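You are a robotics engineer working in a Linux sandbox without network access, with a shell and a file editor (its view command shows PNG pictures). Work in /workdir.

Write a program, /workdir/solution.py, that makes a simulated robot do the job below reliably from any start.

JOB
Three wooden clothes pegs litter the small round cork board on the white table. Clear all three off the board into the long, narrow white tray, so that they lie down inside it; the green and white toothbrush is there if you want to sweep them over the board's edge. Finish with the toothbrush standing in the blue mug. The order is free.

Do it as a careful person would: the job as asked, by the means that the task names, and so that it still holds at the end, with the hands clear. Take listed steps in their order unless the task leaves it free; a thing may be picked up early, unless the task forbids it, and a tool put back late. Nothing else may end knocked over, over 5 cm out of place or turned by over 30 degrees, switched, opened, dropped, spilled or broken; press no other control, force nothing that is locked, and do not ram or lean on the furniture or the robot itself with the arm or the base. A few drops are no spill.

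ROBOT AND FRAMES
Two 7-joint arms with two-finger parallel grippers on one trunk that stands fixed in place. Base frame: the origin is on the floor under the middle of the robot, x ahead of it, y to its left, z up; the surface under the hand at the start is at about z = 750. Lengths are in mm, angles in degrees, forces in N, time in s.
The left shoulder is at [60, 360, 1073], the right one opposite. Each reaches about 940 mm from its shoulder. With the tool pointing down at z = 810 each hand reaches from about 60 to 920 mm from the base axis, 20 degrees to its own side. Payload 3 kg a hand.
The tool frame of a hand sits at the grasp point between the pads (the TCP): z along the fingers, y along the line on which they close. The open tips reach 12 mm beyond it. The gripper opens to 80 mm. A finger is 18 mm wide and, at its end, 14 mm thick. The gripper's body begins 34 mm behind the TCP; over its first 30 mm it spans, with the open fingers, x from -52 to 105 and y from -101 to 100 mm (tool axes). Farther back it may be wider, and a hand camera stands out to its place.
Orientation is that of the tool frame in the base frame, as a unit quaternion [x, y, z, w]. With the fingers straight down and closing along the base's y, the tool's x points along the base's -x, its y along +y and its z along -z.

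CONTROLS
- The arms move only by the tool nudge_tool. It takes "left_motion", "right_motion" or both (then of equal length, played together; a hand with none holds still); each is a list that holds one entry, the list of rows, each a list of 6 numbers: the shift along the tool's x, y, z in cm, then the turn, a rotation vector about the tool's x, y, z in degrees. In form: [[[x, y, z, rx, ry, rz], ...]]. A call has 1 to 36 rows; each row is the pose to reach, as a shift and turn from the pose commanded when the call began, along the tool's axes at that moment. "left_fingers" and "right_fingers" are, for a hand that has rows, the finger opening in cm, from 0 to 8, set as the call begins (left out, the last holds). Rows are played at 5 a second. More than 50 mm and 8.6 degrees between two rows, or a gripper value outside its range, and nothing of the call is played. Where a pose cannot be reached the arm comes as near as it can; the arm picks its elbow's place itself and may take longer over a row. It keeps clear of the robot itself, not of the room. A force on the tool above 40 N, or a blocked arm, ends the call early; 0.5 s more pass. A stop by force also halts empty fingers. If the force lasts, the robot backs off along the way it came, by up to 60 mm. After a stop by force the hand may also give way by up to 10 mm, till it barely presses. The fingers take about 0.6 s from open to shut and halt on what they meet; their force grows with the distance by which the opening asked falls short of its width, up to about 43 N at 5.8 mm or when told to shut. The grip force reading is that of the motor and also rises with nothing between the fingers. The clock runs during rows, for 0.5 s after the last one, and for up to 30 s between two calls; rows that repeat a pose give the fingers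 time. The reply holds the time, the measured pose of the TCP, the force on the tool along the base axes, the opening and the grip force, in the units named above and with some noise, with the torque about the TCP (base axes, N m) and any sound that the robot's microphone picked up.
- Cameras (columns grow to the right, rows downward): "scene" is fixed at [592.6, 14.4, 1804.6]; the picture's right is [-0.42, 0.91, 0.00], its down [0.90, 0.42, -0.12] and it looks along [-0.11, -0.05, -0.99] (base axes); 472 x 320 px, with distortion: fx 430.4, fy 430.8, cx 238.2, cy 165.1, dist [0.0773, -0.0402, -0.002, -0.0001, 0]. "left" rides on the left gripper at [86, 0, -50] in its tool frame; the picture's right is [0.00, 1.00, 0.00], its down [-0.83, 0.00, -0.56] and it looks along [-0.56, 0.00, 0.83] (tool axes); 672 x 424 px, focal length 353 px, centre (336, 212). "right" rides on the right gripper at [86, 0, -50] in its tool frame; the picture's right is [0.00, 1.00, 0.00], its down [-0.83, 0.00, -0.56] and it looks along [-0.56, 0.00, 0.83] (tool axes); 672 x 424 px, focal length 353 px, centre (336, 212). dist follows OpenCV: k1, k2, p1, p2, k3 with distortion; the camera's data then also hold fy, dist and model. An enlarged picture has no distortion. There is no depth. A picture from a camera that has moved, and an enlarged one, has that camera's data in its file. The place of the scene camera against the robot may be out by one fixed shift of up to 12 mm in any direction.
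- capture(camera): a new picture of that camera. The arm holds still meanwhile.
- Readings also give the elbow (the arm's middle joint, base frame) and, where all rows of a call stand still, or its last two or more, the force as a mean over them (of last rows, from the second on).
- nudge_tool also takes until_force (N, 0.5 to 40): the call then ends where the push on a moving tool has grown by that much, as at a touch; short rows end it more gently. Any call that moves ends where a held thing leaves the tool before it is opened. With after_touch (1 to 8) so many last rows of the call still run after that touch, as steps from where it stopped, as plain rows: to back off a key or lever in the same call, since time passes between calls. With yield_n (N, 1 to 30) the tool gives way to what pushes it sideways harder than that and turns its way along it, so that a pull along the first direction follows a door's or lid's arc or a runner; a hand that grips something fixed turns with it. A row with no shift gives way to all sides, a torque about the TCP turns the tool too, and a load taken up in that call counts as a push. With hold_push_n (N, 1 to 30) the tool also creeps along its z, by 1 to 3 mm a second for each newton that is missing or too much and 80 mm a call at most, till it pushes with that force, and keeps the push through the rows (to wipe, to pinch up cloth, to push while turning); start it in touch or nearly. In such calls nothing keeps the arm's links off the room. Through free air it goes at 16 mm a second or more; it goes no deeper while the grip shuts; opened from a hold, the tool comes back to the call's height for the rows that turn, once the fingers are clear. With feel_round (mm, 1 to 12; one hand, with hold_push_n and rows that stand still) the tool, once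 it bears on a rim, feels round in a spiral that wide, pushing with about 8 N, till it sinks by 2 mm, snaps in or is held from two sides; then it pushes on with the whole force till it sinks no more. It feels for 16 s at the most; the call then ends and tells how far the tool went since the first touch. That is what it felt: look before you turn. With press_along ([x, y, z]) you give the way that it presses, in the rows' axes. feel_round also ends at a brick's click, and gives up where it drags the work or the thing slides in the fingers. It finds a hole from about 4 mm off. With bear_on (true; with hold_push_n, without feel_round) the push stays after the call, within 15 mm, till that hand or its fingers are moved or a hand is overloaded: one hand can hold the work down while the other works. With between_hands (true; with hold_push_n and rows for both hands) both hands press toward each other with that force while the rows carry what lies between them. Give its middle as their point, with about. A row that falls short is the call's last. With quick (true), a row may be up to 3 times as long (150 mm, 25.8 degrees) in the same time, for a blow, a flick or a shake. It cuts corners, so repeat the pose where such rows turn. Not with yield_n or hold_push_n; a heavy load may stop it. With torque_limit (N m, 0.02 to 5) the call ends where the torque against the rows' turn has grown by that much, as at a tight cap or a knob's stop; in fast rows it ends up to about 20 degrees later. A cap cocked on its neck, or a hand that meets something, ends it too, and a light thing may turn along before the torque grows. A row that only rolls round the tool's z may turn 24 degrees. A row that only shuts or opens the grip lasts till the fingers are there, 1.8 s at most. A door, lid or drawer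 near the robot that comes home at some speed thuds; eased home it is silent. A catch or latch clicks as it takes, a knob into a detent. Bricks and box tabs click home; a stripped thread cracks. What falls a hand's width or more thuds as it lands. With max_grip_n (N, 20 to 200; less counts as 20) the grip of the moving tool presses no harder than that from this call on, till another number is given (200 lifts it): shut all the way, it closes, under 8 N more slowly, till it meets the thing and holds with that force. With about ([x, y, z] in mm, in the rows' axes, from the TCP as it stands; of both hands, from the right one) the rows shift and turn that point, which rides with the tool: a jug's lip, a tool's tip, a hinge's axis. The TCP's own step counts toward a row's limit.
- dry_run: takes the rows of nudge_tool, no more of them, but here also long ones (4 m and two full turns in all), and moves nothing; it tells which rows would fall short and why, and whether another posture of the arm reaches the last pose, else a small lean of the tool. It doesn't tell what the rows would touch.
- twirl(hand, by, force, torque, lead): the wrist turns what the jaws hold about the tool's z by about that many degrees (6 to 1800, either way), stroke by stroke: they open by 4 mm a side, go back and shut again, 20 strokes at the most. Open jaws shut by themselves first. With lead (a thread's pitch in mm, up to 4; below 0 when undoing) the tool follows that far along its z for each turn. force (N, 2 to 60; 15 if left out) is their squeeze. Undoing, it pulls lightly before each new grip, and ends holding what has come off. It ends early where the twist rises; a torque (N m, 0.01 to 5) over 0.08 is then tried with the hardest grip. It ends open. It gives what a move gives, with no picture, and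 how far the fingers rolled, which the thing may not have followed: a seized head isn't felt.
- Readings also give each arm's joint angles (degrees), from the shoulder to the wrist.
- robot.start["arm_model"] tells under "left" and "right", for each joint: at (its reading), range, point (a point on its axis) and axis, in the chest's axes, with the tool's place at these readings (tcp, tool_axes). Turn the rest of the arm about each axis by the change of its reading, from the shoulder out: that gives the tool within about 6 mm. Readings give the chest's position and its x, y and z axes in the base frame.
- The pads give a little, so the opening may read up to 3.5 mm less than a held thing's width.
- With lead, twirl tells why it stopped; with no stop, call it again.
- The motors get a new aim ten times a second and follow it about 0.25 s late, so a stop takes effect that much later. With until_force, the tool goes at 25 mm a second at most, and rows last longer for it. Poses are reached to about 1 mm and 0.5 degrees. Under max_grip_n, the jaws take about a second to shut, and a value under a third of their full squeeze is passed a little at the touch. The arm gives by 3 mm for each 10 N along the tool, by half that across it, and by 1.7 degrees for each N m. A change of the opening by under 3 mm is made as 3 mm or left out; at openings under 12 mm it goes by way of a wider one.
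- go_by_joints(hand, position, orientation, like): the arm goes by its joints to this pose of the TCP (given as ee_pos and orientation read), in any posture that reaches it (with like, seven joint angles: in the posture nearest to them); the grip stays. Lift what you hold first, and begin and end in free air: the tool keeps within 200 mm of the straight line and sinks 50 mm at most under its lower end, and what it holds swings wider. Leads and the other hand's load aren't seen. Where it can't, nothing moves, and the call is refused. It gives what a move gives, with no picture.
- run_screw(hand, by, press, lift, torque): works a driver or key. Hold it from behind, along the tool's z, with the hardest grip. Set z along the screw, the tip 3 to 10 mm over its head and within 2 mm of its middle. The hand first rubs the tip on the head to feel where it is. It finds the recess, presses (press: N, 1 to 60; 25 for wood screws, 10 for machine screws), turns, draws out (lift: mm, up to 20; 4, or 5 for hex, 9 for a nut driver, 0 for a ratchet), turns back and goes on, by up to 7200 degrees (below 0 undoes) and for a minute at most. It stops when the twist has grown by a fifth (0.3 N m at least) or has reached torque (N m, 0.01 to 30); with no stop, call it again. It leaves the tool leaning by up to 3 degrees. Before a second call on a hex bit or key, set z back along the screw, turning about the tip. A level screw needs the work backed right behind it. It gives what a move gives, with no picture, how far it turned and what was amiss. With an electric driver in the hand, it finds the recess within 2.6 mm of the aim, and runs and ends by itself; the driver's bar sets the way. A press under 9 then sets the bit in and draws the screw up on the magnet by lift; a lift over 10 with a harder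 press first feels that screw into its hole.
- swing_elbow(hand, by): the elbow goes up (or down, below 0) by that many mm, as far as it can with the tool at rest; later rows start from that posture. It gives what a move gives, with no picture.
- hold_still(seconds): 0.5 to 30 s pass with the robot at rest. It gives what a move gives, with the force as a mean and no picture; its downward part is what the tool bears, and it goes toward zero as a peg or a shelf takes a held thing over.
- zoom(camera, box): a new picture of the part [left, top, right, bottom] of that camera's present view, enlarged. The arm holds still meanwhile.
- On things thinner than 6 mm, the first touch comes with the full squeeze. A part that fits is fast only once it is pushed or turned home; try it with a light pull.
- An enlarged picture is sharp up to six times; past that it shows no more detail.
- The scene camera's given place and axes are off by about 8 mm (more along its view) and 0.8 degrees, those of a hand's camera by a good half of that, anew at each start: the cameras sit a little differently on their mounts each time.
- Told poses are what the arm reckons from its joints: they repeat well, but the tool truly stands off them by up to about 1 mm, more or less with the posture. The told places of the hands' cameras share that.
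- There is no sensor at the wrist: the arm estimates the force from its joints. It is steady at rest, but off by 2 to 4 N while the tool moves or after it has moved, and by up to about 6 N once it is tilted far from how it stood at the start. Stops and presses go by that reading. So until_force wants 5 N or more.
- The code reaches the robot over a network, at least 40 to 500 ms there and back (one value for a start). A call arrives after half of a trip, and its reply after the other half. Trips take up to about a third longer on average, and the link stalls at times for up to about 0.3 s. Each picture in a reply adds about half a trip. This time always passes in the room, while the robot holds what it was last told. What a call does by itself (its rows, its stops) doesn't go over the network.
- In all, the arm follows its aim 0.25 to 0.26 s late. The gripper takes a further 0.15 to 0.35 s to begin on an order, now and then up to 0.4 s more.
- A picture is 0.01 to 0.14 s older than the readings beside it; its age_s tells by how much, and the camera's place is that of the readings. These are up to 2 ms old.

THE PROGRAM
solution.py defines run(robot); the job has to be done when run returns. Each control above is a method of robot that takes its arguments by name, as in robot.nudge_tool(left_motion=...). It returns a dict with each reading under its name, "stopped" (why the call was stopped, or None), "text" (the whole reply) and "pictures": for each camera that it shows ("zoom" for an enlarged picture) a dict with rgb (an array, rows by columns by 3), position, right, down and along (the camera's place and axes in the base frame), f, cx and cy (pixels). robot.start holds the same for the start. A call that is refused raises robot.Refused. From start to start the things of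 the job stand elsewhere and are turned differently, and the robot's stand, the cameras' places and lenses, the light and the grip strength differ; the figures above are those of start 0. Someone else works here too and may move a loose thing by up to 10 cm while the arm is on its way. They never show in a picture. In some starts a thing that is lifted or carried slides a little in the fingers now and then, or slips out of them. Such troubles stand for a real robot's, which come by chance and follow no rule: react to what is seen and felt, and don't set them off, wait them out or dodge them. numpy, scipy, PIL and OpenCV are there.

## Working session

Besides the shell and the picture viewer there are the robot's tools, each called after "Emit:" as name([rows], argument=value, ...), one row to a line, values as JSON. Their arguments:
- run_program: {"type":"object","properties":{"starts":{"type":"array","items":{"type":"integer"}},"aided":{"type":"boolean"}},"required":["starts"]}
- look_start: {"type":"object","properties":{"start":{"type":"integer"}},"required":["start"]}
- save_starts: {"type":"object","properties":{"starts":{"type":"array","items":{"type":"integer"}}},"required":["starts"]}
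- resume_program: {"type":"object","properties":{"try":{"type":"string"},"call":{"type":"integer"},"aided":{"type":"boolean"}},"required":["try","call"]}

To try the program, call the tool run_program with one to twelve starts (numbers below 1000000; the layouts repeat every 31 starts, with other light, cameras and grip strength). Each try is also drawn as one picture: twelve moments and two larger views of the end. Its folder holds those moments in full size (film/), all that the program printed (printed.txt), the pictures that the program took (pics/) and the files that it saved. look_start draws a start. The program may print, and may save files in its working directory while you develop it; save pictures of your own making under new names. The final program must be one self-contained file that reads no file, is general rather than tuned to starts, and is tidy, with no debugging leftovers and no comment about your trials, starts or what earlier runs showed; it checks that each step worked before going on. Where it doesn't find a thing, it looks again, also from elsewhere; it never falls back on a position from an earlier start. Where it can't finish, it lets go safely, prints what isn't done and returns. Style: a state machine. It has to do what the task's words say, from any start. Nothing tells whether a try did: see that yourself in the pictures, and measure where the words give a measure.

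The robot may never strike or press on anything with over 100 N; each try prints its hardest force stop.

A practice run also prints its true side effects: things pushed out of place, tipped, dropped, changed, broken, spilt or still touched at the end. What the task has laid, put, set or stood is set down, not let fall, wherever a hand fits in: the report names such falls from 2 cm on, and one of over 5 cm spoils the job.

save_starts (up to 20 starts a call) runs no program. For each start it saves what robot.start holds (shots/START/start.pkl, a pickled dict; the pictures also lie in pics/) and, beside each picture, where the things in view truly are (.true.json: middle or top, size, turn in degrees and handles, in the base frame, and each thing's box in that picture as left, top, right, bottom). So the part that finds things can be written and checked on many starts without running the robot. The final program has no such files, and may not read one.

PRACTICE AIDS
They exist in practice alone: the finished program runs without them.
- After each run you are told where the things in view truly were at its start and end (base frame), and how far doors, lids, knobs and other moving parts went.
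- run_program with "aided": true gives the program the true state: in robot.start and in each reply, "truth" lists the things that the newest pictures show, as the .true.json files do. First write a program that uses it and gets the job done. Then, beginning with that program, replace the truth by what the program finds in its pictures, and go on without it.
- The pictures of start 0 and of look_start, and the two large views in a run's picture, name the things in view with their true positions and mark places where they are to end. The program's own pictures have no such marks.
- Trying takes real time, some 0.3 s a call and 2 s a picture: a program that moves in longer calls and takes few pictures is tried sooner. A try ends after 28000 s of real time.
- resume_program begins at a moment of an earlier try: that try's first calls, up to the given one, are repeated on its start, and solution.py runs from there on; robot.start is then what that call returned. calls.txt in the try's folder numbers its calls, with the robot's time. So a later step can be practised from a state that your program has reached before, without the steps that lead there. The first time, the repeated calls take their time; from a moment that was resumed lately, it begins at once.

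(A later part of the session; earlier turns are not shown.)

```bash
cd /workdir && cat src/c_vision.py
```

```text
# ---------------------------------------------------------------- fitting shapes to pictures

def climb(score, start, strides):
    """The parameters near start at which score is highest."""
    best = np.array(start, float)
    for scale in (1.0, 0.3):
        simplex = best + np.r_[np.zeros((1, len(best))), np.diag(strides) * scale]
        options = dict(initial_simplex=simplex, maxfev=40 * len(best), xatol=0.1, fatol=np.inf)
        best = minimize(lambda p: -score(p), best, method='Nelder-Mead', options=options).x
    return best


def sheet(half_x, half_y, cell):
    """A two-way array of points on the plane z = 0, about the origin."""
    xs, ys = (cell * np.arange(-round(half / cell), round(half / cell) + 1) for half in (half_x, half_y))
    return grid(xs, ys, [0]).reshape(len(xs), len(ys), 3)


def ring(radius, z=0.0, count=24):
    return radius * heading(np.arange(count) * 360 / count) + [0, 0, z]


def merged(maps):
    """The mean of these maps where they are known, and zero where none is."""
    return np.nansum(maps, 0) / np.maximum(np.isfinite(maps).sum(0), 1)


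def table_map(views, colour, z, cell=4.0):
    """Points all over the table at the level z, and how much of that colour the views show there."""
    points = sheet(400, 720, cell) + [620, 0, z]
    return points, merged([view.at(colour, points) for view in views])


def peaks(scores, apart, count):
    """The indices of the highest local maxima of a map that are above zero."""
    found = np.argwhere((scores == ndimage.maximum_filter(scores, apart)) & (scores > 1e-3))
    kept = []
    for index in found[np.argsort(-scores[tuple(found.T)])]:
        if len(kept) < count and all(np.abs(index - other).max() > apart / 2 for other in kept):
            kept.append(index)
    return [tuple(index) for index in kept]


def blobs(views, colour, z, radius, count):
    """The places on the level z that look most like a patch of that colour and radius."""
    points, amount = table_map(views, colour, z)
    spread = radius / 4 / 1.5
    scores = ndimage.gaussian_filter(amount, spread) - ndimage.gaussian_filter(amount, 2 * spread)
    return [points[index] for index in peaks(scores, int(radius / 2) | 1, count)]


class BrightLines:
    """How thin bright lines on one level, such as the rims of white and clear things, stand out."""
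    CELL = 1.5

    def __init__(self, views, middle, half_x, half_y):
        self.points = sheet(half_x, half_y, self.CELL) + middle
        whites = (view.at('white', self.points) for view in views)
        lines = merged([np.clip(white - cv2.GaussianBlur(white, (7, 7), 1.6), -0.05, 0.05) for white in whites])
        lines = ndimage.gaussian_filter(lines, 0.8)
        self.lines = (lines / (np.sqrt(ndimage.gaussian_filter(lines ** 2, 10)) + 0.001)).astype(np.float32)

    def match(self, outline):
        """The mean brightness along this outline where it is highest, and the x and y of its origin there."""
        cells = np.rint(outline[:, :2] / self.CELL).astype(int)
        reach = np.abs(cells).max()
        stencil = np.zeros((2 * reach + 1,) * 2, np.float32)
        np.add.at(stencil, tuple(cells.T + reach), 1 / len(cells))
        scores = cv2.matchTemplate(self.lines, stencil, cv2.TM_CCORR)
        row, column = np.unravel_index(scores.argmax(), scores.shape)
        return scores.max(), *self.points[row + reach, column + reach, :2]


class Silhouette:
    """Fits a shape to one colour in some views.

    A shape is a list of (points, value): convex parts that are painted in (1) or cut out (0).
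    Things of the colour hidden_by may cover it."""

    def __init__(self, views, colour, hidden_by):
        self.views = views
        self.known = [np.nan_to_num(1 - getattr(view, hidden_by)) * np.isfinite(getattr(view, colour)) for view in views]
        self.votes = [np.nan_to_num(2 * getattr(view, colour) - 1) * known for view, known in zip(views, self.known)]

    def painted(self, shape, border=0):
        """For each view that has the shape in sight: its votes, what is known and the shape, cropped alike."""
        for view, votes, known in zip(self.views, self.votes, self.known):
            if (shape[0][0].mean(0) - view.position) @ view.axes[:, 2] < 20:
                continue
            parts = [view.pixels(points) for points, _ in shape]
            corners = np.concatenate(parts)
            left, top = np.maximum(corners.min(0) - border, 0).astype(int)
            right, bottom = np.minimum(corners.max(0) + border + 2, votes.shape[::-1]).astype(int)
            if right > left and bottom > top:
                canvas = np.zeros((bottom - top, right - left), np.uint8)
                for pixels, (_, value) in zip(parts, shape):
                    view.paint(canvas, pixels - [left, top], value)
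                yield votes[top:bottom, left:right], known[top:bottom, left:right], canvas

    def score(self, shape):
        return sum(float((votes * canvas).sum()) for votes, _, canvas in self.painted(shape))

    def fit(self, shape_of, start, strides):
        return climb(lambda parameters: self.score(shape_of(parameters)), start, strides)

    def agreement(self, shape):
        """The overlap of shape and colour over their union, in the two views where it is best."""
        shares = []
        for votes, known, canvas in self.painted(shape, 8):
            colour, around = (votes + known) / 2, cv2.dilate(canvas, np.ones((17, 17))) - canvas
            area = (known * canvas).sum()
            if area > 120:
                shares.append((colour * canvas).sum() / (area + (colour * around).sum()))
        return np.mean(sorted(shares)[-2:]) if shares else 0.0

    def best(self, shape_of, starts, strides, least):
        """The best of the fits from these starts, or None if none agrees well enough."""
        fits = [self.fit(shape_of, start, strides) for start in starts]
        fits = [fit for fit in fits if self.agreement(shape_of(fit)) > least]
        return max(fits, key=lambda fit: self.score(shape_of(fit)), default=None)


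# ---------------------------------------------------------------- the board, the tray and the mug

BOARD_SHAPE = np.r_[ring(BOARD_RADIUS, -1), ring(BOARD_RADIUS, -5)]
MUG_SHAPE = [(np.r_[ring(35, 754), ring(MUG_RADIUS, 844)], 1),
             (grid([38, 62], [-5, 5], [824, 834]), 1), (grid([62, 72], [-5, 5], [785, 824]), 1),
             (grid([38, 62], [-5, 5], [771, 784]), 1), (ring(38.5, MUG_RIM + 1), 0)]


def find_board(views):
    """The middle of the board's top, which is on the tray's rim or on the table; or None."""
    silhouette, found, least = Silhouette(views, 'orange', 'blue'), None, 0.75
    for z in (BOARD_TOP, TABLE + BOARD_TOP - TRAY_RIM):
        starts = [spot[:2] for spot in blobs(views, 'orange', z, BOARD_RADIUS, 1)]
        fit = silhouette.best(lambda p: [(BOARD_SHAPE + [*p, z], 1)], starts, [4, 4], least)
        if fit is not None:
            found = np.r_[fit, z]
            least = silhouette.agreement([(BOARD_SHAPE + found, 1)]) + 0.06
    return found


def tray_outline():
    """Points on the middle of the tray's rim, and the inward direction at each."""
    xs = np.linspace(-104, 104, 53)
    ys = np.linspace(Tray.bow(TRAY_HALF_LENGTH) + 5, TRAY_HALF_WIDTH - 5, 14)
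    points = np.r_[grid(xs, [TRAY_HALF_WIDTH]), np.c_[xs, Tray.bow(xs)], grid([-TRAY_HALF_LENGTH, TRAY_HALF_LENGTH], ys)]
    inward = np.r_[np.full(53, -90), 90 + np.degrees(np.arctan(np.gradient(Tray.bow(xs), xs))), np.repeat([0, 180], 14)]
    return np.c_[points, np.full(len(points), TRAY_RIM)], heading(inward)


def find_tray(views, near):
    """The tray, from the bright line of its rim, within a tray's length of near; or None."""
    points, inward = tray_outline()
    lines = (points + np.array([0, 3.5, -3.5])[:, None, None] * inward)

    def score(parameters):
        at, ridges = Tray(*parameters).points(lines), []
        for view in views:
            rim, inside, outside = view.at('white', at)
            ridges.append(np.clip(rim - inside, -0.15, 0.15) + np.clip(rim - outside, -0.15, 0.15))
        return merged(ridges).mean() / 0.3

    bright = BrightLines(views, [*near[:2], TRAY_RIM], 290, 290)
    options = np.array([(*bright.match(Tray(0, 0, yaw).points(points)), yaw) for yaw in np.arange(0, 360, 2.0)])
    best = max((climb(score, options[i, 1:], [2, 2, 1.5]) for i, in peaks(options[:, 0], 9, 5)), key=score, default=None)
    return Tray(*best) if best is not None and score(best) > 0.2 else None


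def mug_shape(parameters):
    frame = Bar([*parameters[:2], 0], parameters[2])
    return [(frame.points(points), value) for points, value in MUG_SHAPE]


def find_mug(views, guess=None):
    """The mug, at the guess or anywhere else; or None."""
    silhouette = Silhouette(views, 'blue', 'green')
    starts = [max(([*spot[:2] + shift[:2], yaw] for shift in ring(15, count=4) for yaw in range(0, 360, 30)),
                  key=lambda start: silhouette.score(mug_shape(start)))
              for spot in blobs(views, 'blue', 795, MUG_RADIUS, 2)]
    if guess is not None:
        starts.append([*guess.centre[:2], guess.handle_yaw])
    for _ in range(2):
        fit = silhouette.best(mug_shape, starts, [8, 8, 15], 0.3)
        if fit is None:
            return None
        starts = [max(([*fit[:2], fit[2] + turn] for turn in range(0, 360, 15)),
                      key=lambda start: silhouette.score(mug_shape(start)))]
    return Mug(np.r_[fit[:2], 0], fit[2]) if silhouette.agreement(mug_shape(fit)) > 0.5 else None


def shows_mug(view, mug):
    """Whether one close view still has the mug at its place."""
    fit = Silhouette([view], 'blue', 'green').best(lambda p: mug_shape([*p, mug.handle_yaw]), [mug.centre[:2]], [6, 6], 0.7)
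    return fit is not None and np.linalg.norm(fit - mug.centre[:2]) < 14


# ---------------------------------------------------------------- the pegs

PEG_FACE = sheet(39, 8, 1.0)


def peg_patterns():
    """How wood-coloured a peg's top is with its spring up, and with a wooden back up."""
    fine = sheet(39, 8, 0.25)
    x, y = fine[..., 0], fine[..., 1]
    spring_up = np.where((np.abs(x) < 36) & (np.abs(y) < 6.2), 0.0, -0.6)
    spring_up[np.abs(y) < np.interp(x, [-36, -8, 7, 11.3, 15.5], [4.6, 0.5, 0.3, 2.5, 0.3])] = -0.6
    spring_up[(np.abs(x - 7) < 8) & (np.abs(y - 2.3 - 0.28 * x) < 0.6)] = -1.2
    spring_up[np.hypot(x + 1.8, y) < 2.8] = -1.4
    back_up = np.where((np.abs(x) < 36) & (np.abs(y) < 5), 0.0, -0.6)
    back_up[(np.abs(x - 15) < 0.6) & (np.abs(y) < 5)] = -1.2
    return [ndimage.gaussian_filter(p, 3)[::4, ::4].astype(np.float32) for p in (spring_up, back_up)]


class Peg(Bar):
    """A peg that lies with its spring up (side 0) or with a wooden back up (side 1)."""
    PATTERNS, TOPS = peg_patterns(), (PEG_SIZE[2] / 2, PEG_SIZE[1] / 2)

    def __init__(self, side, centre, yaw, rise=0.0):
        super().__init__(centre, yaw, rise)
        self.side = side

    def likeness(self, views):
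        """How much the views show this peg: its pattern, in wood that is smooth unlike the cork."""
        points, pattern, scores = self.points(PEG_FACE + [0, 0, self.TOPS[self.side]]), self.PATTERNS[self.side], []
        for view in views:
            wood, light = view.at('wood', points), view.at('light', points)
            seen = np.isfinite(wood)
            if seen.mean() > 0.6:
                a, b = wood[seen] - wood[seen].mean(), pattern[seen] - pattern[seen].mean()
                plain = seen[2:] & seen[:-2] & (pattern[2:] > -0.1) & (pattern[:-2] > -0.1)
                roughness = np.abs(light[2:] - light[:-2])[plain].mean()
                scores.append(a @ b / np.sqrt((a @ a) * (b @ b) + 1e-6) - 2 * roughness)
        return np.mean(scores) if scores else -1.0

    def slid(self, views, z):
        """The peg slid and turned, at the height z, to where it fits the views best."""
        def peg_of(p):
            return Peg(self.side, [*p[:2], z], p[2], self.rise)
        return peg_of(climb(lambda p: peg_of(p).likeness(views), [*self.centre[:2], self.yaw], [1.5, 1.5, 2]))

    def fitted(self, views, room):
        """The peg where it fits the views best, set flat on what is under it unless it clearly leans."""
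        def peg_of(p):
            return Peg(self.side, p[:3], *p[3:])
        peg = peg_of(climb(lambda p: peg_of(p).likeness(views), [*self.centre, self.yaw, 0], [1.5, 1.5, 3, 2, 6]))
        z = room.level_under(peg.centre) + self.TOPS[self.side]
        if peg.centre[2] - z > 3 or (abs(peg.rise) > 9 and peg.centre[2] > z):
            return peg
        return Peg(self.side, peg.centre, peg.yaw).slid(views, z)

    def covered(self, views, others):
        """The share of its top that these other pegs already account for."""
        shares = []
        for view in views:
            own, *rest = (view.pixels(peg.points([[-36, -6, 5], [36, -6, 5], [36, 6, 5], [-36, 6, 5]])).astype(np.float32)
                          for peg in (self, *others))
            shares.append(sum(cv2.intersectConvexConvex(own, top)[0] for top in rest) / (cv2.contourArea(own) + 1))
        return np.mean(shares)


def peg_sightings(view):
    """Where one view may show pegs: (the pixel of the middle of its top, yaw, side up)."""
    _, _, boxes, _ = cv2.connectedComponentsWithStats((view.orange > 0.5).astype(np.uint8))
    found = []
    for left, top, width, height, area in boxes[1:]:
        corners = view.on_level(grid([left, left + width], [top, top + height]), TRAY_RIM)
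        middle = corners.mean(0)
        reach = np.linalg.norm(corners - middle, axis=1).max()
        if area < 150 or not 20 < reach < 200:
            continue
        patch = sheet(reach + 20, reach + 20, 1.0)
        for yaw in np.arange(0, 180, 4.0):
            points = Bar(middle, yaw).points(patch)
            wood = np.nan_to_num(view.at('wood', points), nan=np.nanmin(view.wood))
            wooden = cv2.blur(np.nan_to_num(view.at('orange', points)), (9, 61))[39:-39, 8:-8] > 0.6
            for side, turn in product((0, 1), (0, 180)) if wooden.any() else ():
                match = cv2.matchTemplate(wood, np.rot90(Peg.PATTERNS[side], turn // 90), cv2.TM_CCOEFF_NORMED)
                found += [(match[i, j], view.pixels(points[i + 39, j + 8]), yaw + turn, side)
                          for i, j in peaks(match * wooden * (match > 0.3), 9, 3)]
    return [sighting[1:] for sighting in sorted(found, key=lambda s: -s[0])[:60]]


def find_pegs(views, room):
    """The pegs that these views show, flat or leaning."""
    options = []
    for view in views:
        for pixel, yaw, side in peg_sightings(view):
            on_ray = [Peg(side, view.on_level(pixel, z) - [0, 0, Peg.TOPS[side]], yaw) for z in range(760, 800, 3)]
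            options.append(max(((peg.likeness(views), peg) for peg in on_ray), key=lambda o: o[0]))
    pegs, tries = [], 0
    for _, peg in sorted(options, key=lambda o: -o[0]):
        if len(pegs) < PEG_COUNT and tries < 12 and peg.covered(views, pegs) < 0.35:
            peg, tries = peg.fitted(views, room), tries + 1
            if peg.likeness(views) > 0.35 and peg.covered(views, pegs) < 0.35:
                pegs.append(peg)
    return pegs


def refit_peg(view, peg):
    """The peg, corrected by one closer view, or None if it is no longer there."""
    seen = peg.slid([view], peg.centre[2])
    still = np.linalg.norm(seen.centre - peg.centre) < 5 and abs(seen.yaw - peg.yaw) < 6
    if not still or seen.likeness([view]) < 0.25:
        return None
    return Peg(peg.side, (seen.centre + peg.centre) / 2, (seen.yaw + peg.yaw) / 2, peg.rise)


# ---------------------------------------------------------------- the toothbrush

# The green band of the handle, in the brush's frame, whose x runs from the handle to the head.
BAND = np.concatenate([ring(1, count=12)[:, [2, 0, 1]] * [1, half_width, half_height] + [x, 0, 0]
                       for x, half_width, half_height in ((-69.5, 6.6, 4.4), (-45, 7, 4.5), (-25, 6.7, 4.4), (0, 5.1, 3.7))])
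BAND_MIDDLE = -35.0


def band_shape(brush):
    return [(brush.points(BAND), 1)]


def brush_balls(brush):
    return np.c_[brush.points(grid(np.linspace(-88, 88, 15), [0], [0])), np.full(15, 7.0)]


def brush_at(band_middle, yaw, rise=0.0):
    return Bar(Bar(band_middle, yaw, rise).points([-BAND_MIDDLE, 0, 0]), yaw, rise)


def past_sprayer(views, room):
    """These views without the spray bottle, whose trigger and label are as green as the band."""
    parts = [Bar([s.x, s.y, 0], s.yaw).points(part) for s in room.sprayers for part in SPRAYER_HULL]
    return [view.without(parts) for view in views]


def band_sightings(views):
    """Where the band may be: green streaks, at the heights that all views bear out best."""
    heights, found = grid(*[np.arange(BRUSH_AXIS, 930, 6)] * 2), []
    for view in views:
        count, labels, boxes, middles = cv2.connectedComponentsWithStats((view.green > 0.5).astype(np.uint8))
        for label in np.flatnonzero(boxes[1:, 4] > 60) + 1:
            spread = np.argwhere(labels == label)[:, ::-1] - middles[label]
            along = np.linalg.eigh(spread.T @ spread)[1][:, 1]
            a, b = (view.on_level(middles[label] + along * end(spread @ along), z[:, None])
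                    for end, z in zip((min, max), heights.T))
            line = np.linspace(a, b, 9, axis=1)[:, 1:-1]
            length = np.linalg.norm(b - a, axis=1)
            score = sum(np.nan_to_num(other.at('green', line) - 0.3).mean(1) for other in views)
            score -= (heights.mean(1) - TABLE) / 1000 + np.abs(length - 70) / np.where(length > 70, 20, 150)
            i = score.argmax()
            direction = (b[i] - a[i]) / length[i]
            found.append((score[i], (a[i] + b[i]) / 2, bearing(direction), np.degrees(np.arcsin(direction[2]))))
    kept = []
    for _, *sighting in sorted(found, key=lambda s: -s[0]):
        if len(kept) < 3 and all(np.linalg.norm(sighting[0] - other[0]) > 25 for other in kept):
            kept.append(sighting)
    return kept


def neck_contrast(views, brush):
    """From -1 to 1: how much brighter than its surroundings the place of the neck is."""
    axis, ridges = brush.points(grid(np.linspace(32, 64, 12), [0], [0])), []
    for view in views:
        aside = np.cross(brush.axes[:, 0], brush.centre - view.position)
        lines = axis + np.array([0, 6.5, -6.5])[:, None, None] * aside / np.linalg.norm(aside)
        neck, one_side, other_side = view.at('light', lines)
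        ridges.append(np.clip((neck - np.maximum(one_side, other_side)) / 0.12, -1, 1))
    return merged(ridges).mean()


def could_rest(room, brush):
    """Whether the brush lies on the table, or else has something to lean on."""
    spheres = brush_balls(brush)
    if distance_to(room.bystanders, spheres).min() < -35:
        return False
    supports = [solid for solid in room.solids(brush=False) if solid.top > TABLE]
    leans = TABLE - 12 < spheres[:, 2].min() < MUG_RIM + 15 and distance_to(supports, spheres).min() < 7
    return brush.rise == 0 or leans


def find_brush(views, room):
    """The toothbrush, lying, leaning or standing; or None."""
    views = past_sprayer(views, room)
    silhouette, starts, options = Silhouette(views, 'green', 'blue'), band_sightings(views), []
    if room.brush is not None:
        starts.append((room.brush.points([BAND_MIDDLE, 0, 0]), room.brush.yaw, room.brush.rise))
    for (middle, yaw, rise), flip in product(starts, (1, -1)):
        start = [*middle, yaw + 90 * (1 - flip), rise * flip]
        fit = silhouette.fit(lambda p: band_shape(brush_at(p[:3], *p[3:])), start, [5, 5, 5, 4, 6])
        options.append((brush_at(fit[:3], *fit[3:]), 0.0))
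        fit = silhouette.fit(lambda p: band_shape(brush_at([*p[:2], BRUSH_AXIS], p[2])), [*middle[:2], start[3]], [5, 5, 4])
        options.append((brush_at([*fit[:2], BRUSH_AXIS], fit[2]), 0.1))
    best, best_merit = None, 0.0
    for brush, bonus in options:
        agreement = silhouette.agreement(band_shape(brush))
        merit = agreement + 0.3 * neck_contrast(views, brush) + bonus
        if agreement > 0.5 and merit > best_merit and could_rest(room, brush):
            best, best_merit = brush, merit
    return best


def stands_in_mug(views, room, brush):
    """Whether the brush, as found in these views, rises out of the mug; or else whether its band is seen inside."""
    if brush is not None and abs(brush.rise) > 25:
        at_rim = brush.points([(MUG_RIM - 25 - brush.centre[2]) / brush.axes[2, 0], 0, 0])
        if np.linalg.norm((at_rim - room.mug.centre)[:2]) < MUG_RADIUS:
            return True
    elif brush is not None and brush.centre[2] > MUG_RIM - 10:
        return False
    points = sheet(MUG_RADIUS, MUG_RADIUS, 1.0)
    opening, points = np.linalg.norm(points, axis=-1) < MUG_RADIUS - 6, points + room.mug.centre + [0, 0, MUG_RIM]
    return any(np.nansum(view.at('green', points)[opening]) > 50 for view in past_sprayer(views, room))


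def refit_brush(view, brush):
    """The brush, corrected sideways by one closer view, or None if it is no longer there."""
    def brush_of(parameters):
        return brush_at(brush.points([BAND_MIDDLE, parameters[0], 0]), brush.yaw + parameters[1], brush.rise)

    fit = Silhouette([view], 'green', 'blue').best(lambda p: band_shape(brush_of(p)), [[0, 0]], [2, 2], 0.6)
    return brush_of(fit) if fit is not None and np.abs(fit).max() < 7 else None


def brush_in_room(held, pose):
    along = tool_axes(pose) @ held.axes[:, 0]
    return Bar(placed(held.centre[None], pose)[0], bearing(along), np.degrees(np.arcsin(along[2])))


def refit_held(view, pose, held):
    """The brush in the tool's frame as the hand's own view shows it, slid or swung; or None."""
    silhouette, gripped = Silhouette([view], 'green', 'blue'), held.own(np.array([0.0, 0.0, 6.0]))[0]

    def held_of(parameters):
        slide, swing, aside = parameters
        about = Bar(held.points([gripped, aside, 0]), held.yaw, held.rise + swing)
        return Bar(about.points([slide - gripped, 0, 0]), about.yaw, about.rise)

    def merit(parameters):
        agreement = silhouette.agreement(band_shape(brush_in_room(held_of(parameters), pose)))
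        return agreement - np.minimum(np.abs(parameters), 15).sum() / 300

    fit = climb(merit, max(grid(range(-30, 31, 3), range(-30, 61, 5), [0]), key=merit), [3, 3, 0.5])
    return held_of(fit) if merit(fit) > 0.55 else None


# ---------------------------------------------------------------- what else stands on the table

# The spray bottle's green collar, its white head, and its green trigger and nozzle.
SPRAYER_SHAPE = [(np.r_[ring(16, 955), ring(16, 972)] + [3, 0, 0], 1), (grid([-36, 55], [-13, 13], [988, 1018]), 0),
                 (np.r_[grid([-42, -36], [-6, 6], [952]), grid([-44, -28], [-6, 6], [992])], 1),
                 (grid([-55, -39], [-9, 9], [998, 1018]), 1)]
SPRAYER_HULL = [np.r_[ring(1) * [54, 34, 0] + [0, 0, TABLE], ring(1) * [54, 34, 0] + [0, 0, 870], ring(26, 975)],
                grid(np.linspace(-62, 46, 7), [-20, 20], [945, 985, 1024])]
JUG_RADIUS, JUG_RIM = 58.5, 894.0


def find_sprayer(views):
    def shape(parameters):
        frame = Bar([*parameters[:2], 0], parameters[2])
        return [(frame.points(points), value) for points, value in SPRAYER_SHAPE]

    silhouette = Silhouette(views, 'green', 'blue')
    starts = [max(([*(nozzle + 47 * heading(yaw))[:2], yaw] for yaw in range(0, 360, 10)),
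                  key=lambda start: silhouette.score(shape(start)))
              for nozzle in blobs(views, 'green', 1008, 12, 8)]
    starts = sorted(starts, key=lambda start: -silhouette.score(shape(start)))[:2]
    fit = silhouette.best(shape, starts, [4, 4, 10], 0.4)
    return None if fit is None else [Solid(*fit, 30, 4, 33, 0, 1028)]


def find_jug(views):
    """The clear jug, from the bright line of its rim and spout."""
    bright, angles = BrightLines(views, [600, 0, JUG_RIM], 350, 720), np.arange(-180, 180, 2.0)
    radii = JUG_RADIUS + 11.5 * ramp(-np.abs(angles), -33, 0) ** 1.6
    brightness, x, y = max(bright.match(heading(angles + yaw) * radii[:, None]) for yaw in range(0, 360, 15))
    return [Solid(x, y, 0, 0, 0, JUG_RADIUS + 16, 0, JUG_RIM + 9)] if brightness > 0.75 else None


def find_dispenser(views):
    """The water dispenser and its taps, from the red and the blue tap."""
    for hot, cold in product(blobs(views, 'red', 948, 20, 2), blobs(views, 'blue', 948, 20, 8)):
        if abs(np.linalg.norm(hot - cold) - 103) < 12 and abs(bearing(hot - cold) - 90) < 20:
            x, y, _ = (hot + cold) / 2
            return [Solid(x + 155, y, 0, 146, 141, 12, 0, 1145), Solid(x + 5, y, 0, 15, 65, 20, 890, 1040)]
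    return None


def table_bounds(views):
    """The x of the table's front edge, and the wall that the table meets beyond the right shoulder."""
    points = sheet(250, 450, 2.0) + [420, -400, TABLE]
    xs, ys = points[:, 0, 0], points[0, :, 1]
    lights = [view.at('light', points) for view in views]
    rises = merged([np.clip(light[4:] - light[:-4], -0.3, 0.3) for light in lights])
    front = xs[2:-2][rises[:, ys > -450].mean(1).argmax()]
    grooves = merged([np.clip(light[:, 10:] + light[:, :-10] - 2 * light[:, 5:-5], -0.3, 0.3) for light in lights])
    wall = ys[5:-5][grooves[xs > front][:, ys[5:-5] < -500].mean(0).argmax()]
    return front, Solid(600, wall - 500, 0, 2000, 500, 0, 0, 3000)
```

```bash
cd /workdir && cat src/d_plan.py
```

```text
# ---------------------------------------------------------------- choosing grasps and places

# How a peg is held: the tool's place and axes in the peg's frame, the opening before the grasp,
# the width gripped, and how far the fingers slide along the peg from beyond its end.
Hold = namedtuple('Hold', 'kind at axes opening width slide cost')
PegPlan = namedtuple('PegPlan', 'peg hold hover entry grasp lifted over down fall')
BrushPlan = namedtuple('BrushPlan', 'opening hover grasp drawn lifted')
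StandPlan = namedtuple('StandPlan', 'above down back')
RELEASE_GAP, BRUSH_RELEASE = 6.0, 26.0


def lowest_point(axes, opening):
    return (finger_points(opening) @ axes[2]).min()


def pinch_point(pitch):
    """The middle of the part of the pads that meets a thin, lying thing."""
    return np.array([-np.clip(pitch / 5, -6, 6), 0.0, 9.0])


def awkwardness(arm, pose):
    roll = abs(pose[3] - arm.easy_yaw(pose))
    return (roll / 90) ** 2 + max(roll - 140, 0) / 2


def peg_holds():
    """All ways to hold a peg: by its two ends, across it, or across one end coming from beyond it."""
    ways = [(90, 0, WIDE_OPEN, PEG_SIZE[0], 0, 0.0)]
    ways += [(0, at, 20.0, PEG_SIZE[1], 0, 8 + abs(at) / 30) for at in (0, -12, 12, -24, 24, -33, 33)]
    ways += [(0, at, 20.0, PEG_SIZE[1], np.sign(at) * 17, 14.0) for at in (-33, 33)]
    for (yaw, at, opening, width, slide, cost), flip, pitch in product(ways, (0, 180), (0, 15, -15, 28)):
        axes = turned(yaw + flip, pitch) @ DOWN
        position = [at, 0, 0] - axes @ pinch_point(pitch)
        position[2] = 2 - PEG_SIZE[2] / 2 - lowest_point(axes, opening)
        yield Hold((yaw, at, slide, pitch), position, axes, opening, width, slide, cost + abs(pitch) / 6)


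def peg_grasp(arm, relief, peg, hold):
    """The poses at which the fingers come down and shut, or None if they would find no room."""
    grasp = arm.unwound(pose_of(peg.points(hold.at), peg.axes @ hold.axes))
    entry = grasp + np.r_[hold.slide * peg.axes[:, 0], 0, 0, 0]
    fingers = finger_points(hold.opening)
    lift = 1 + max(relief.lift(placed(fingers, entry)),
                   relief.lift(placed(np.r_[fingers, finger_points(hold.width)], grasp), pegs=not hold.slide))
    if lift > 3 or max(abs(grasp[4]), abs(grasp[5])) > 50:
        return None
    return entry + UP * max(lift, 0), grasp + UP * max(lift, 0)


def peg_places(room, relief, hold):
    """Where a peg so held can be laid flat in the tray, the best first: (tool pose, fall, cost)."""
    tray = room.tray
    x, y, skew, flip = grid(np.arange(-66, 67, 4), np.arange(-24, 25), (0, -2, 2, -4, 4, -8, 8, -15, 15), (0, 180)).T
    spots = np.c_[tray.points(np.c_[x, y, np.full(len(x), TRAY_FLOOR + PEG_SIZE[2] / 2)]), tray.yaw + skew + flip]
    cost = 0.4 * (24 - y) + 0.2 * np.abs(skew) + 0.03 * np.abs(x)

    def at_spots(points):
        return points @ np.swapaxes(turned(spots[:, 3]), 1, 2) + spots[:, None, :3]

    underside = at_spots(grid(np.linspace(-36, 36, 11), [-6.2, 0, 6.2], [-PEG_SIZE[2] / 2]))
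    free = (relief.lift(underside) < 0.5) & (tray.depth(underside).min(1) > 0)
    spots, cost = spots[free], cost[free]
    if not free.any():
        return np.zeros((0, 6)), cost, cost
    fingers = np.r_[finger_points(hold.width), finger_points(hold.width + RELEASE_GAP)] @ hold.axes.T + hold.at
    fall = np.maximum(relief.lift(at_spots(fingers)) + 0.5, 0)
    poses = np.c_[at_spots(hold.at[None])[:, 0], np.tile(pose_of(hold.at, hold.axes)[3:], (len(spots), 1))]
    poses[:, 2] += fall
    poses[:, 3] += spots[:, 3]
    order = [i for i in np.argsort(cost + fall) if fall[i] < 19]
    return poses[order], fall[order], (cost + fall)[order]


def plan_peg(room, arm, pegs, fumbles):
    """How this arm best takes one of these pegs and lays it in the tray, or None.

    fumbles counts how often each kind of hold has just failed."""
    options = []
    for rank, peg in enumerate(pegs):
        relief, tray_relief = Relief(room, peg.centre, peg), Relief(room, room.tray.centre, peg)
        for hold in peg_holds():
            poses = peg_grasp(arm, relief, peg, hold)
            if poses and room.clearance(arm, poses[1], Leg(poses[1], hold.opening, True)) > ROOM_TO_WORK:
                cost = hold.cost + 3 * fumbles[hold.kind] ** 2 + 0.1 * rank + awkwardness(arm, poses[1])
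                options.append((cost, peg, hold, *poses, tray_relief))
    best, best_cost = None, np.inf
    for cost, peg, hold, entry, grasp, relief in sorted(options, key=lambda o: o[0])[:24]:
        if cost >= best_cost - (best.fall if best and best.fall < 10 else 0) - 1e-6:
            break
        downs, falls, costs = (a[:600] for a in peg_places(room, relief, hold))
        if not len(downs):
            continue
        released = hold.width + RELEASE_GAP
        downs[:, 3] = wrap(downs[:, 3], arm.easy_yaw(downs))
        gaps = room.clearance(arm, downs, Leg(None, released, True))
        usable = np.array([i for i in np.argsort(costs + np.maximum(10 - gaps, 0)) if gaps[i] > ROOM_TO_WORK], int)
        turns = np.abs(downs[usable, 3] - grasp[3])
        for group in (usable[turns < 90], usable[turns >= 90]):
            if not len(group) or cost + falls[group[0]] >= best_cost:
                continue
            down, fall = downs[group[0]], falls[group[0]]
            height = relief.all.max() + 6 + PEG_SIZE[2] / 2 + hold.at[2]
            over, lifted = down + UP * (height - down[2]), grasp + UP * max(height - grasp[2], 10)
            plan = PegPlan(peg, hold, entry + UP * 55, entry, grasp, lifted, over, down, fall)
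            legs = [Leg(plan.hover, hold.opening), Leg(entry, hold.opening, True), Leg(grasp, hold.opening, True),
                    Leg(lifted, hold.width, True), Leg(over, hold.width), Leg(down, released, True)]
            if room.feasible(arm, legs):
                best, best_cost = plan, cost + fall
                break
    return best


def held_brush(brush, pose):
    """The brush in the frame of a tool at this pose."""
    axes = tool_axes(pose)
    along = brush.axes[:, 0] @ axes
    return Bar((brush.centre - pose[:3]) @ axes, bearing(along), np.degrees(np.arcsin(along[2])))


def slides_freely(solids, brush, moved):
    """Whether the lying brush gets to that other place without a part of it coming close to something."""
    gaps = distance_to(solids, np.linspace(brush_balls(brush), brush_balls(moved), 8))
    return (gaps > np.minimum(gaps[0], 6) - 0.5).all()


def way_from_under(room, solids, brush):
    """The level shift that draws the brush from under the board's overhang, or None if there is none."""
    spheres = brush_balls(brush)
    low = spheres[spheres[:, 2] < TRAY_RIM - 5, :3]
    if room.board is None or not len(low):
        return np.zeros(3)
    for length, yaw in product(range(0, 100, 8), range(0, 360, 20)):
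        shift = length * heading(yaw)
        if (np.linalg.norm((low + shift - room.board)[:, :2], axis=1).min() > BOARD_RADIUS + 11
                and slides_freely(solids, brush, Bar(brush.centre + shift, brush.yaw, brush.rise))):
            return shift
    return None


def brush_grasps(room, arm, brush, ways):
    """Grasps of the lying brush that leave the hand room, the best first: (BrushPlan, brush in hand).

    ways lists (place along the brush, pitch, twist against the brush, shift aside, cost). Shutting
    fingers swing and slide the brush in line with themselves."""
    relief, solids, options = Relief(room, brush.centre), room.solids(brush=False)[1:], []
    for (along, pitch, twist, aside, cost), (spare, tightness) in product(ways, ((12, 0), (4, 1.5))):
        skew = np.radians(wrap(2 * twist) / 2)
        opening = 2 * (abs(aside) + 9 * abs(np.tan(skew)) + 7 / np.cos(skew) + spare)
        axes = turned(brush.yaw + twist, pitch) @ DOWN
        spot = brush.points([along, 0, 0])
        position = spot + axes @ ([0, aside, 0] - pinch_point(pitch))
        position[2] = max(spot[2] - 9, TABLE + 1) - lowest_point(axes, opening)
        grasp = arm.unwound(pose_of(position, axes))
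        lift = relief.lift(placed(np.r_[finger_points(opening), finger_points(10)], grasp))
        grasp[2] += max(lift + 1, 0)
        if opening > WIDE_OPEN or grasp[2] + lowest_point(axes, opening) > max(spot[2] - 2, TABLE + 2):
            continue
        lined_up = Bar([0, 0, 0], brush.yaw + np.degrees(skew), brush.rise)
        lined_up.centre = spot + aside * axes[:, 1] - along * lined_up.axes[:, 0]
        if lined_up.centre[0] > min(brush.centre[0] - 1, room.table_front + 30) and slides_freely(solids, brush, lined_up):
            gap = room.clearance(arm, grasp, Leg(grasp, opening, True))
            if gap > ROOM_TO_WORK:
                options.append((cost + tightness + awkwardness(arm, grasp) + max(0, 7 - gap), opening, grasp, lined_up))
    for _, opening, grasp, lined_up in sorted(options, key=lambda o: o[0]):
        shift = way_from_under(room, solids, lined_up)
        if shift is not None:
            drawn = grasp + np.r_[shift, 0, 0, 0]
            yield BrushPlan(opening, grasp + UP * 60, grasp, drawn, drawn + UP * 25), held_brush(lined_up, grasp)


def pick_legs(plan):
    return [Leg(plan.hover, plan.opening), Leg(plan.grasp, plan.opening, True),
            Leg(plan.drawn, 10.0, True), Leg(plan.lifted, 10.0, True)]


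def stand_plans(room, arm, held):
    """Ways to stand the held brush in the mug, handle down and leaning towards the rim, the best first."""
    foot, options = held.points([-BRUSH_HALF_LENGTH, 0, 0]), []
    for yaw, lean in product(np.arange(0, 360, 15.0), (20, 14, 26)):
        down = np.array([*room.mug.centre[:2], MUG_FLOOR, yaw, lean - held.rise - 90, 0])
        reach = MUG_RADIUS - 12 - (MUG_RIM - MUG_FLOOR) * np.tan(np.radians(lean))
        down[:3] += reach * heading(yaw) - tool_axes(down) @ foot
        down = arm.unwound(down)
        gap = room.clearance(arm, down, Leg(down, BRUSH_RELEASE, True))
        if gap > ROOM_TO_WORK:
            above = down + UP * (MUG_RIM - MUG_FLOOR + 20)
            back = down + np.r_[-70 * tool_axes(down)[:, 2], 0, 0, 0]
            facing = abs(wrap(yaw - bearing(down - np.r_[arm.shoulder, 0, 0, 0])))
            cost = abs(facing - 55) / 40 + awkwardness(arm, down) + abs(lean - 20) / 6 + max(0, 8 - gap)
            options.append((cost, StandPlan(above, down, back)))
    return [plan for _, plan in sorted(options, key=lambda o: o[0])]


def stand_legs(plan, held):
    return [Leg(plan.above, 10.0, False, brush_balls(held)),
            Leg(plan.down, BRUSH_RELEASE, True), Leg(plan.back, BRUSH_RELEASE, True)]


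def plan_stand(room, arm, held, before=()):
    """The best way for this arm to stand the held brush in the mug after these legs, or None."""
    plans = stand_plans(room, arm, held)[:30]
    return next((plan for plan in plans if room.feasible(arm, [*before, *stand_legs(plan, held)])), None)


def plan_brush(room, arm, brush):
    """A grasp by the neck after which this arm can stand the brush in the mug, or None."""
    ways = [(along, pitch, 0, 0, abs(along - 25) / 8 + abs(pitch - 28) / 4) for along in (25, 38) for pitch in (28, 18)]
    for plan, held in brush_grasps(room, arm, brush, ways):
        if room.feasible(arm, pick_legs(plan)) and plan_stand(room, arm, held, pick_legs(plan)):
            return plan, held
    return None


def open_spots(room, away_from):
    """Free places on the table for the brush to lie, its handle towards the robot, the best first."""
    solids, spots = room.solids()[1:], []
    for inside, y, yaw in product(range(15, 140, 30), range(-240, 241, 40), (0, -30, 30, -60, 60)):
        x = room.table_front + inside + BRUSH_HALF_LENGTH * heading(yaw)[0]
        spot = Bar([x, y, BRUSH_AXIS], yaw)
        around = spot.points(np.r_[grid([-95, -50, 0, 50, 95], [0], [0]), grid([30, 100], [-70, 70], [70]), [[170, 0, 190]]])
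        gap = distance_to(solids, np.c_[around, np.zeros(len(around))]).min()
        if gap > 30 and (np.linalg.norm(spot.centre - away_from.centre) > 35 or abs(wrap(yaw - away_from.yaw)) > 35):
            spots.append((max(0, 80 - gap) / 8 + abs(yaw) / 25 + np.hypot(x - 450, y) / 60, spot))
    return [spot for _, spot in sorted(spots, key=lambda s: s[0])[:8]]


def plan_lay(room, arm, held, spots, before=()):
    """The pose that lays the held brush down level at one of these spots after these legs, or None."""
    along = held.axes[:, 0]
    pitch = np.degrees(np.arctan(along[2] / along[0]))
    for spot in spots:
        down = np.array([0, 0, 0, spot.yaw + (180 if along[0] > 0 else 0), pitch, 0.0])
        down[:3] = spot.centre - placed(held.centre[None], down)[0]
        down[2] = max(down[2], TABLE + 1 - lowest_point(tool_axes(down), 40.0))
        down = arm.unwound(down)
        if room.feasible(arm, [*before, Leg(down + UP * 30, 10.0, False, brush_balls(held)), Leg(down, 40.0, True)]):
            return down
    return None


def plan_shift(room, arm, brush):
    """A grasp anywhere on the brush after which this arm can lay it in the open, or None."""
    spots = open_spots(room, brush)
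    stances = [(20, 0, 0), (-12, 0, 0), *product([40], (0, -25, 25), [0]), *product([0], (0, -25, 25, -50, 50), (0, -20, 20))]
    ways = [(along, pitch, twist + flip, aside, abs(along + 10) / 25 + abs(pitch) / 12 + abs(twist) / 6 + abs(aside) / 5)
            for along, (pitch, twist, aside), flip in product((-10, 20, -40, 45, -65, -82, 72), stances, (0, 180))]
    tried = set()
    for plan, held in brush_grasps(room, arm, brush, ways):
        kind = tuple(np.round(plan.grasp[3:5]))
        if kind not in tried and len(tried) < 12:
            tried.add(kind)
            if room.feasible(arm, pick_legs(plan)) and plan_lay(room, arm, held, spots, pick_legs(plan)) is not None:
                return plan, held
    return None
```

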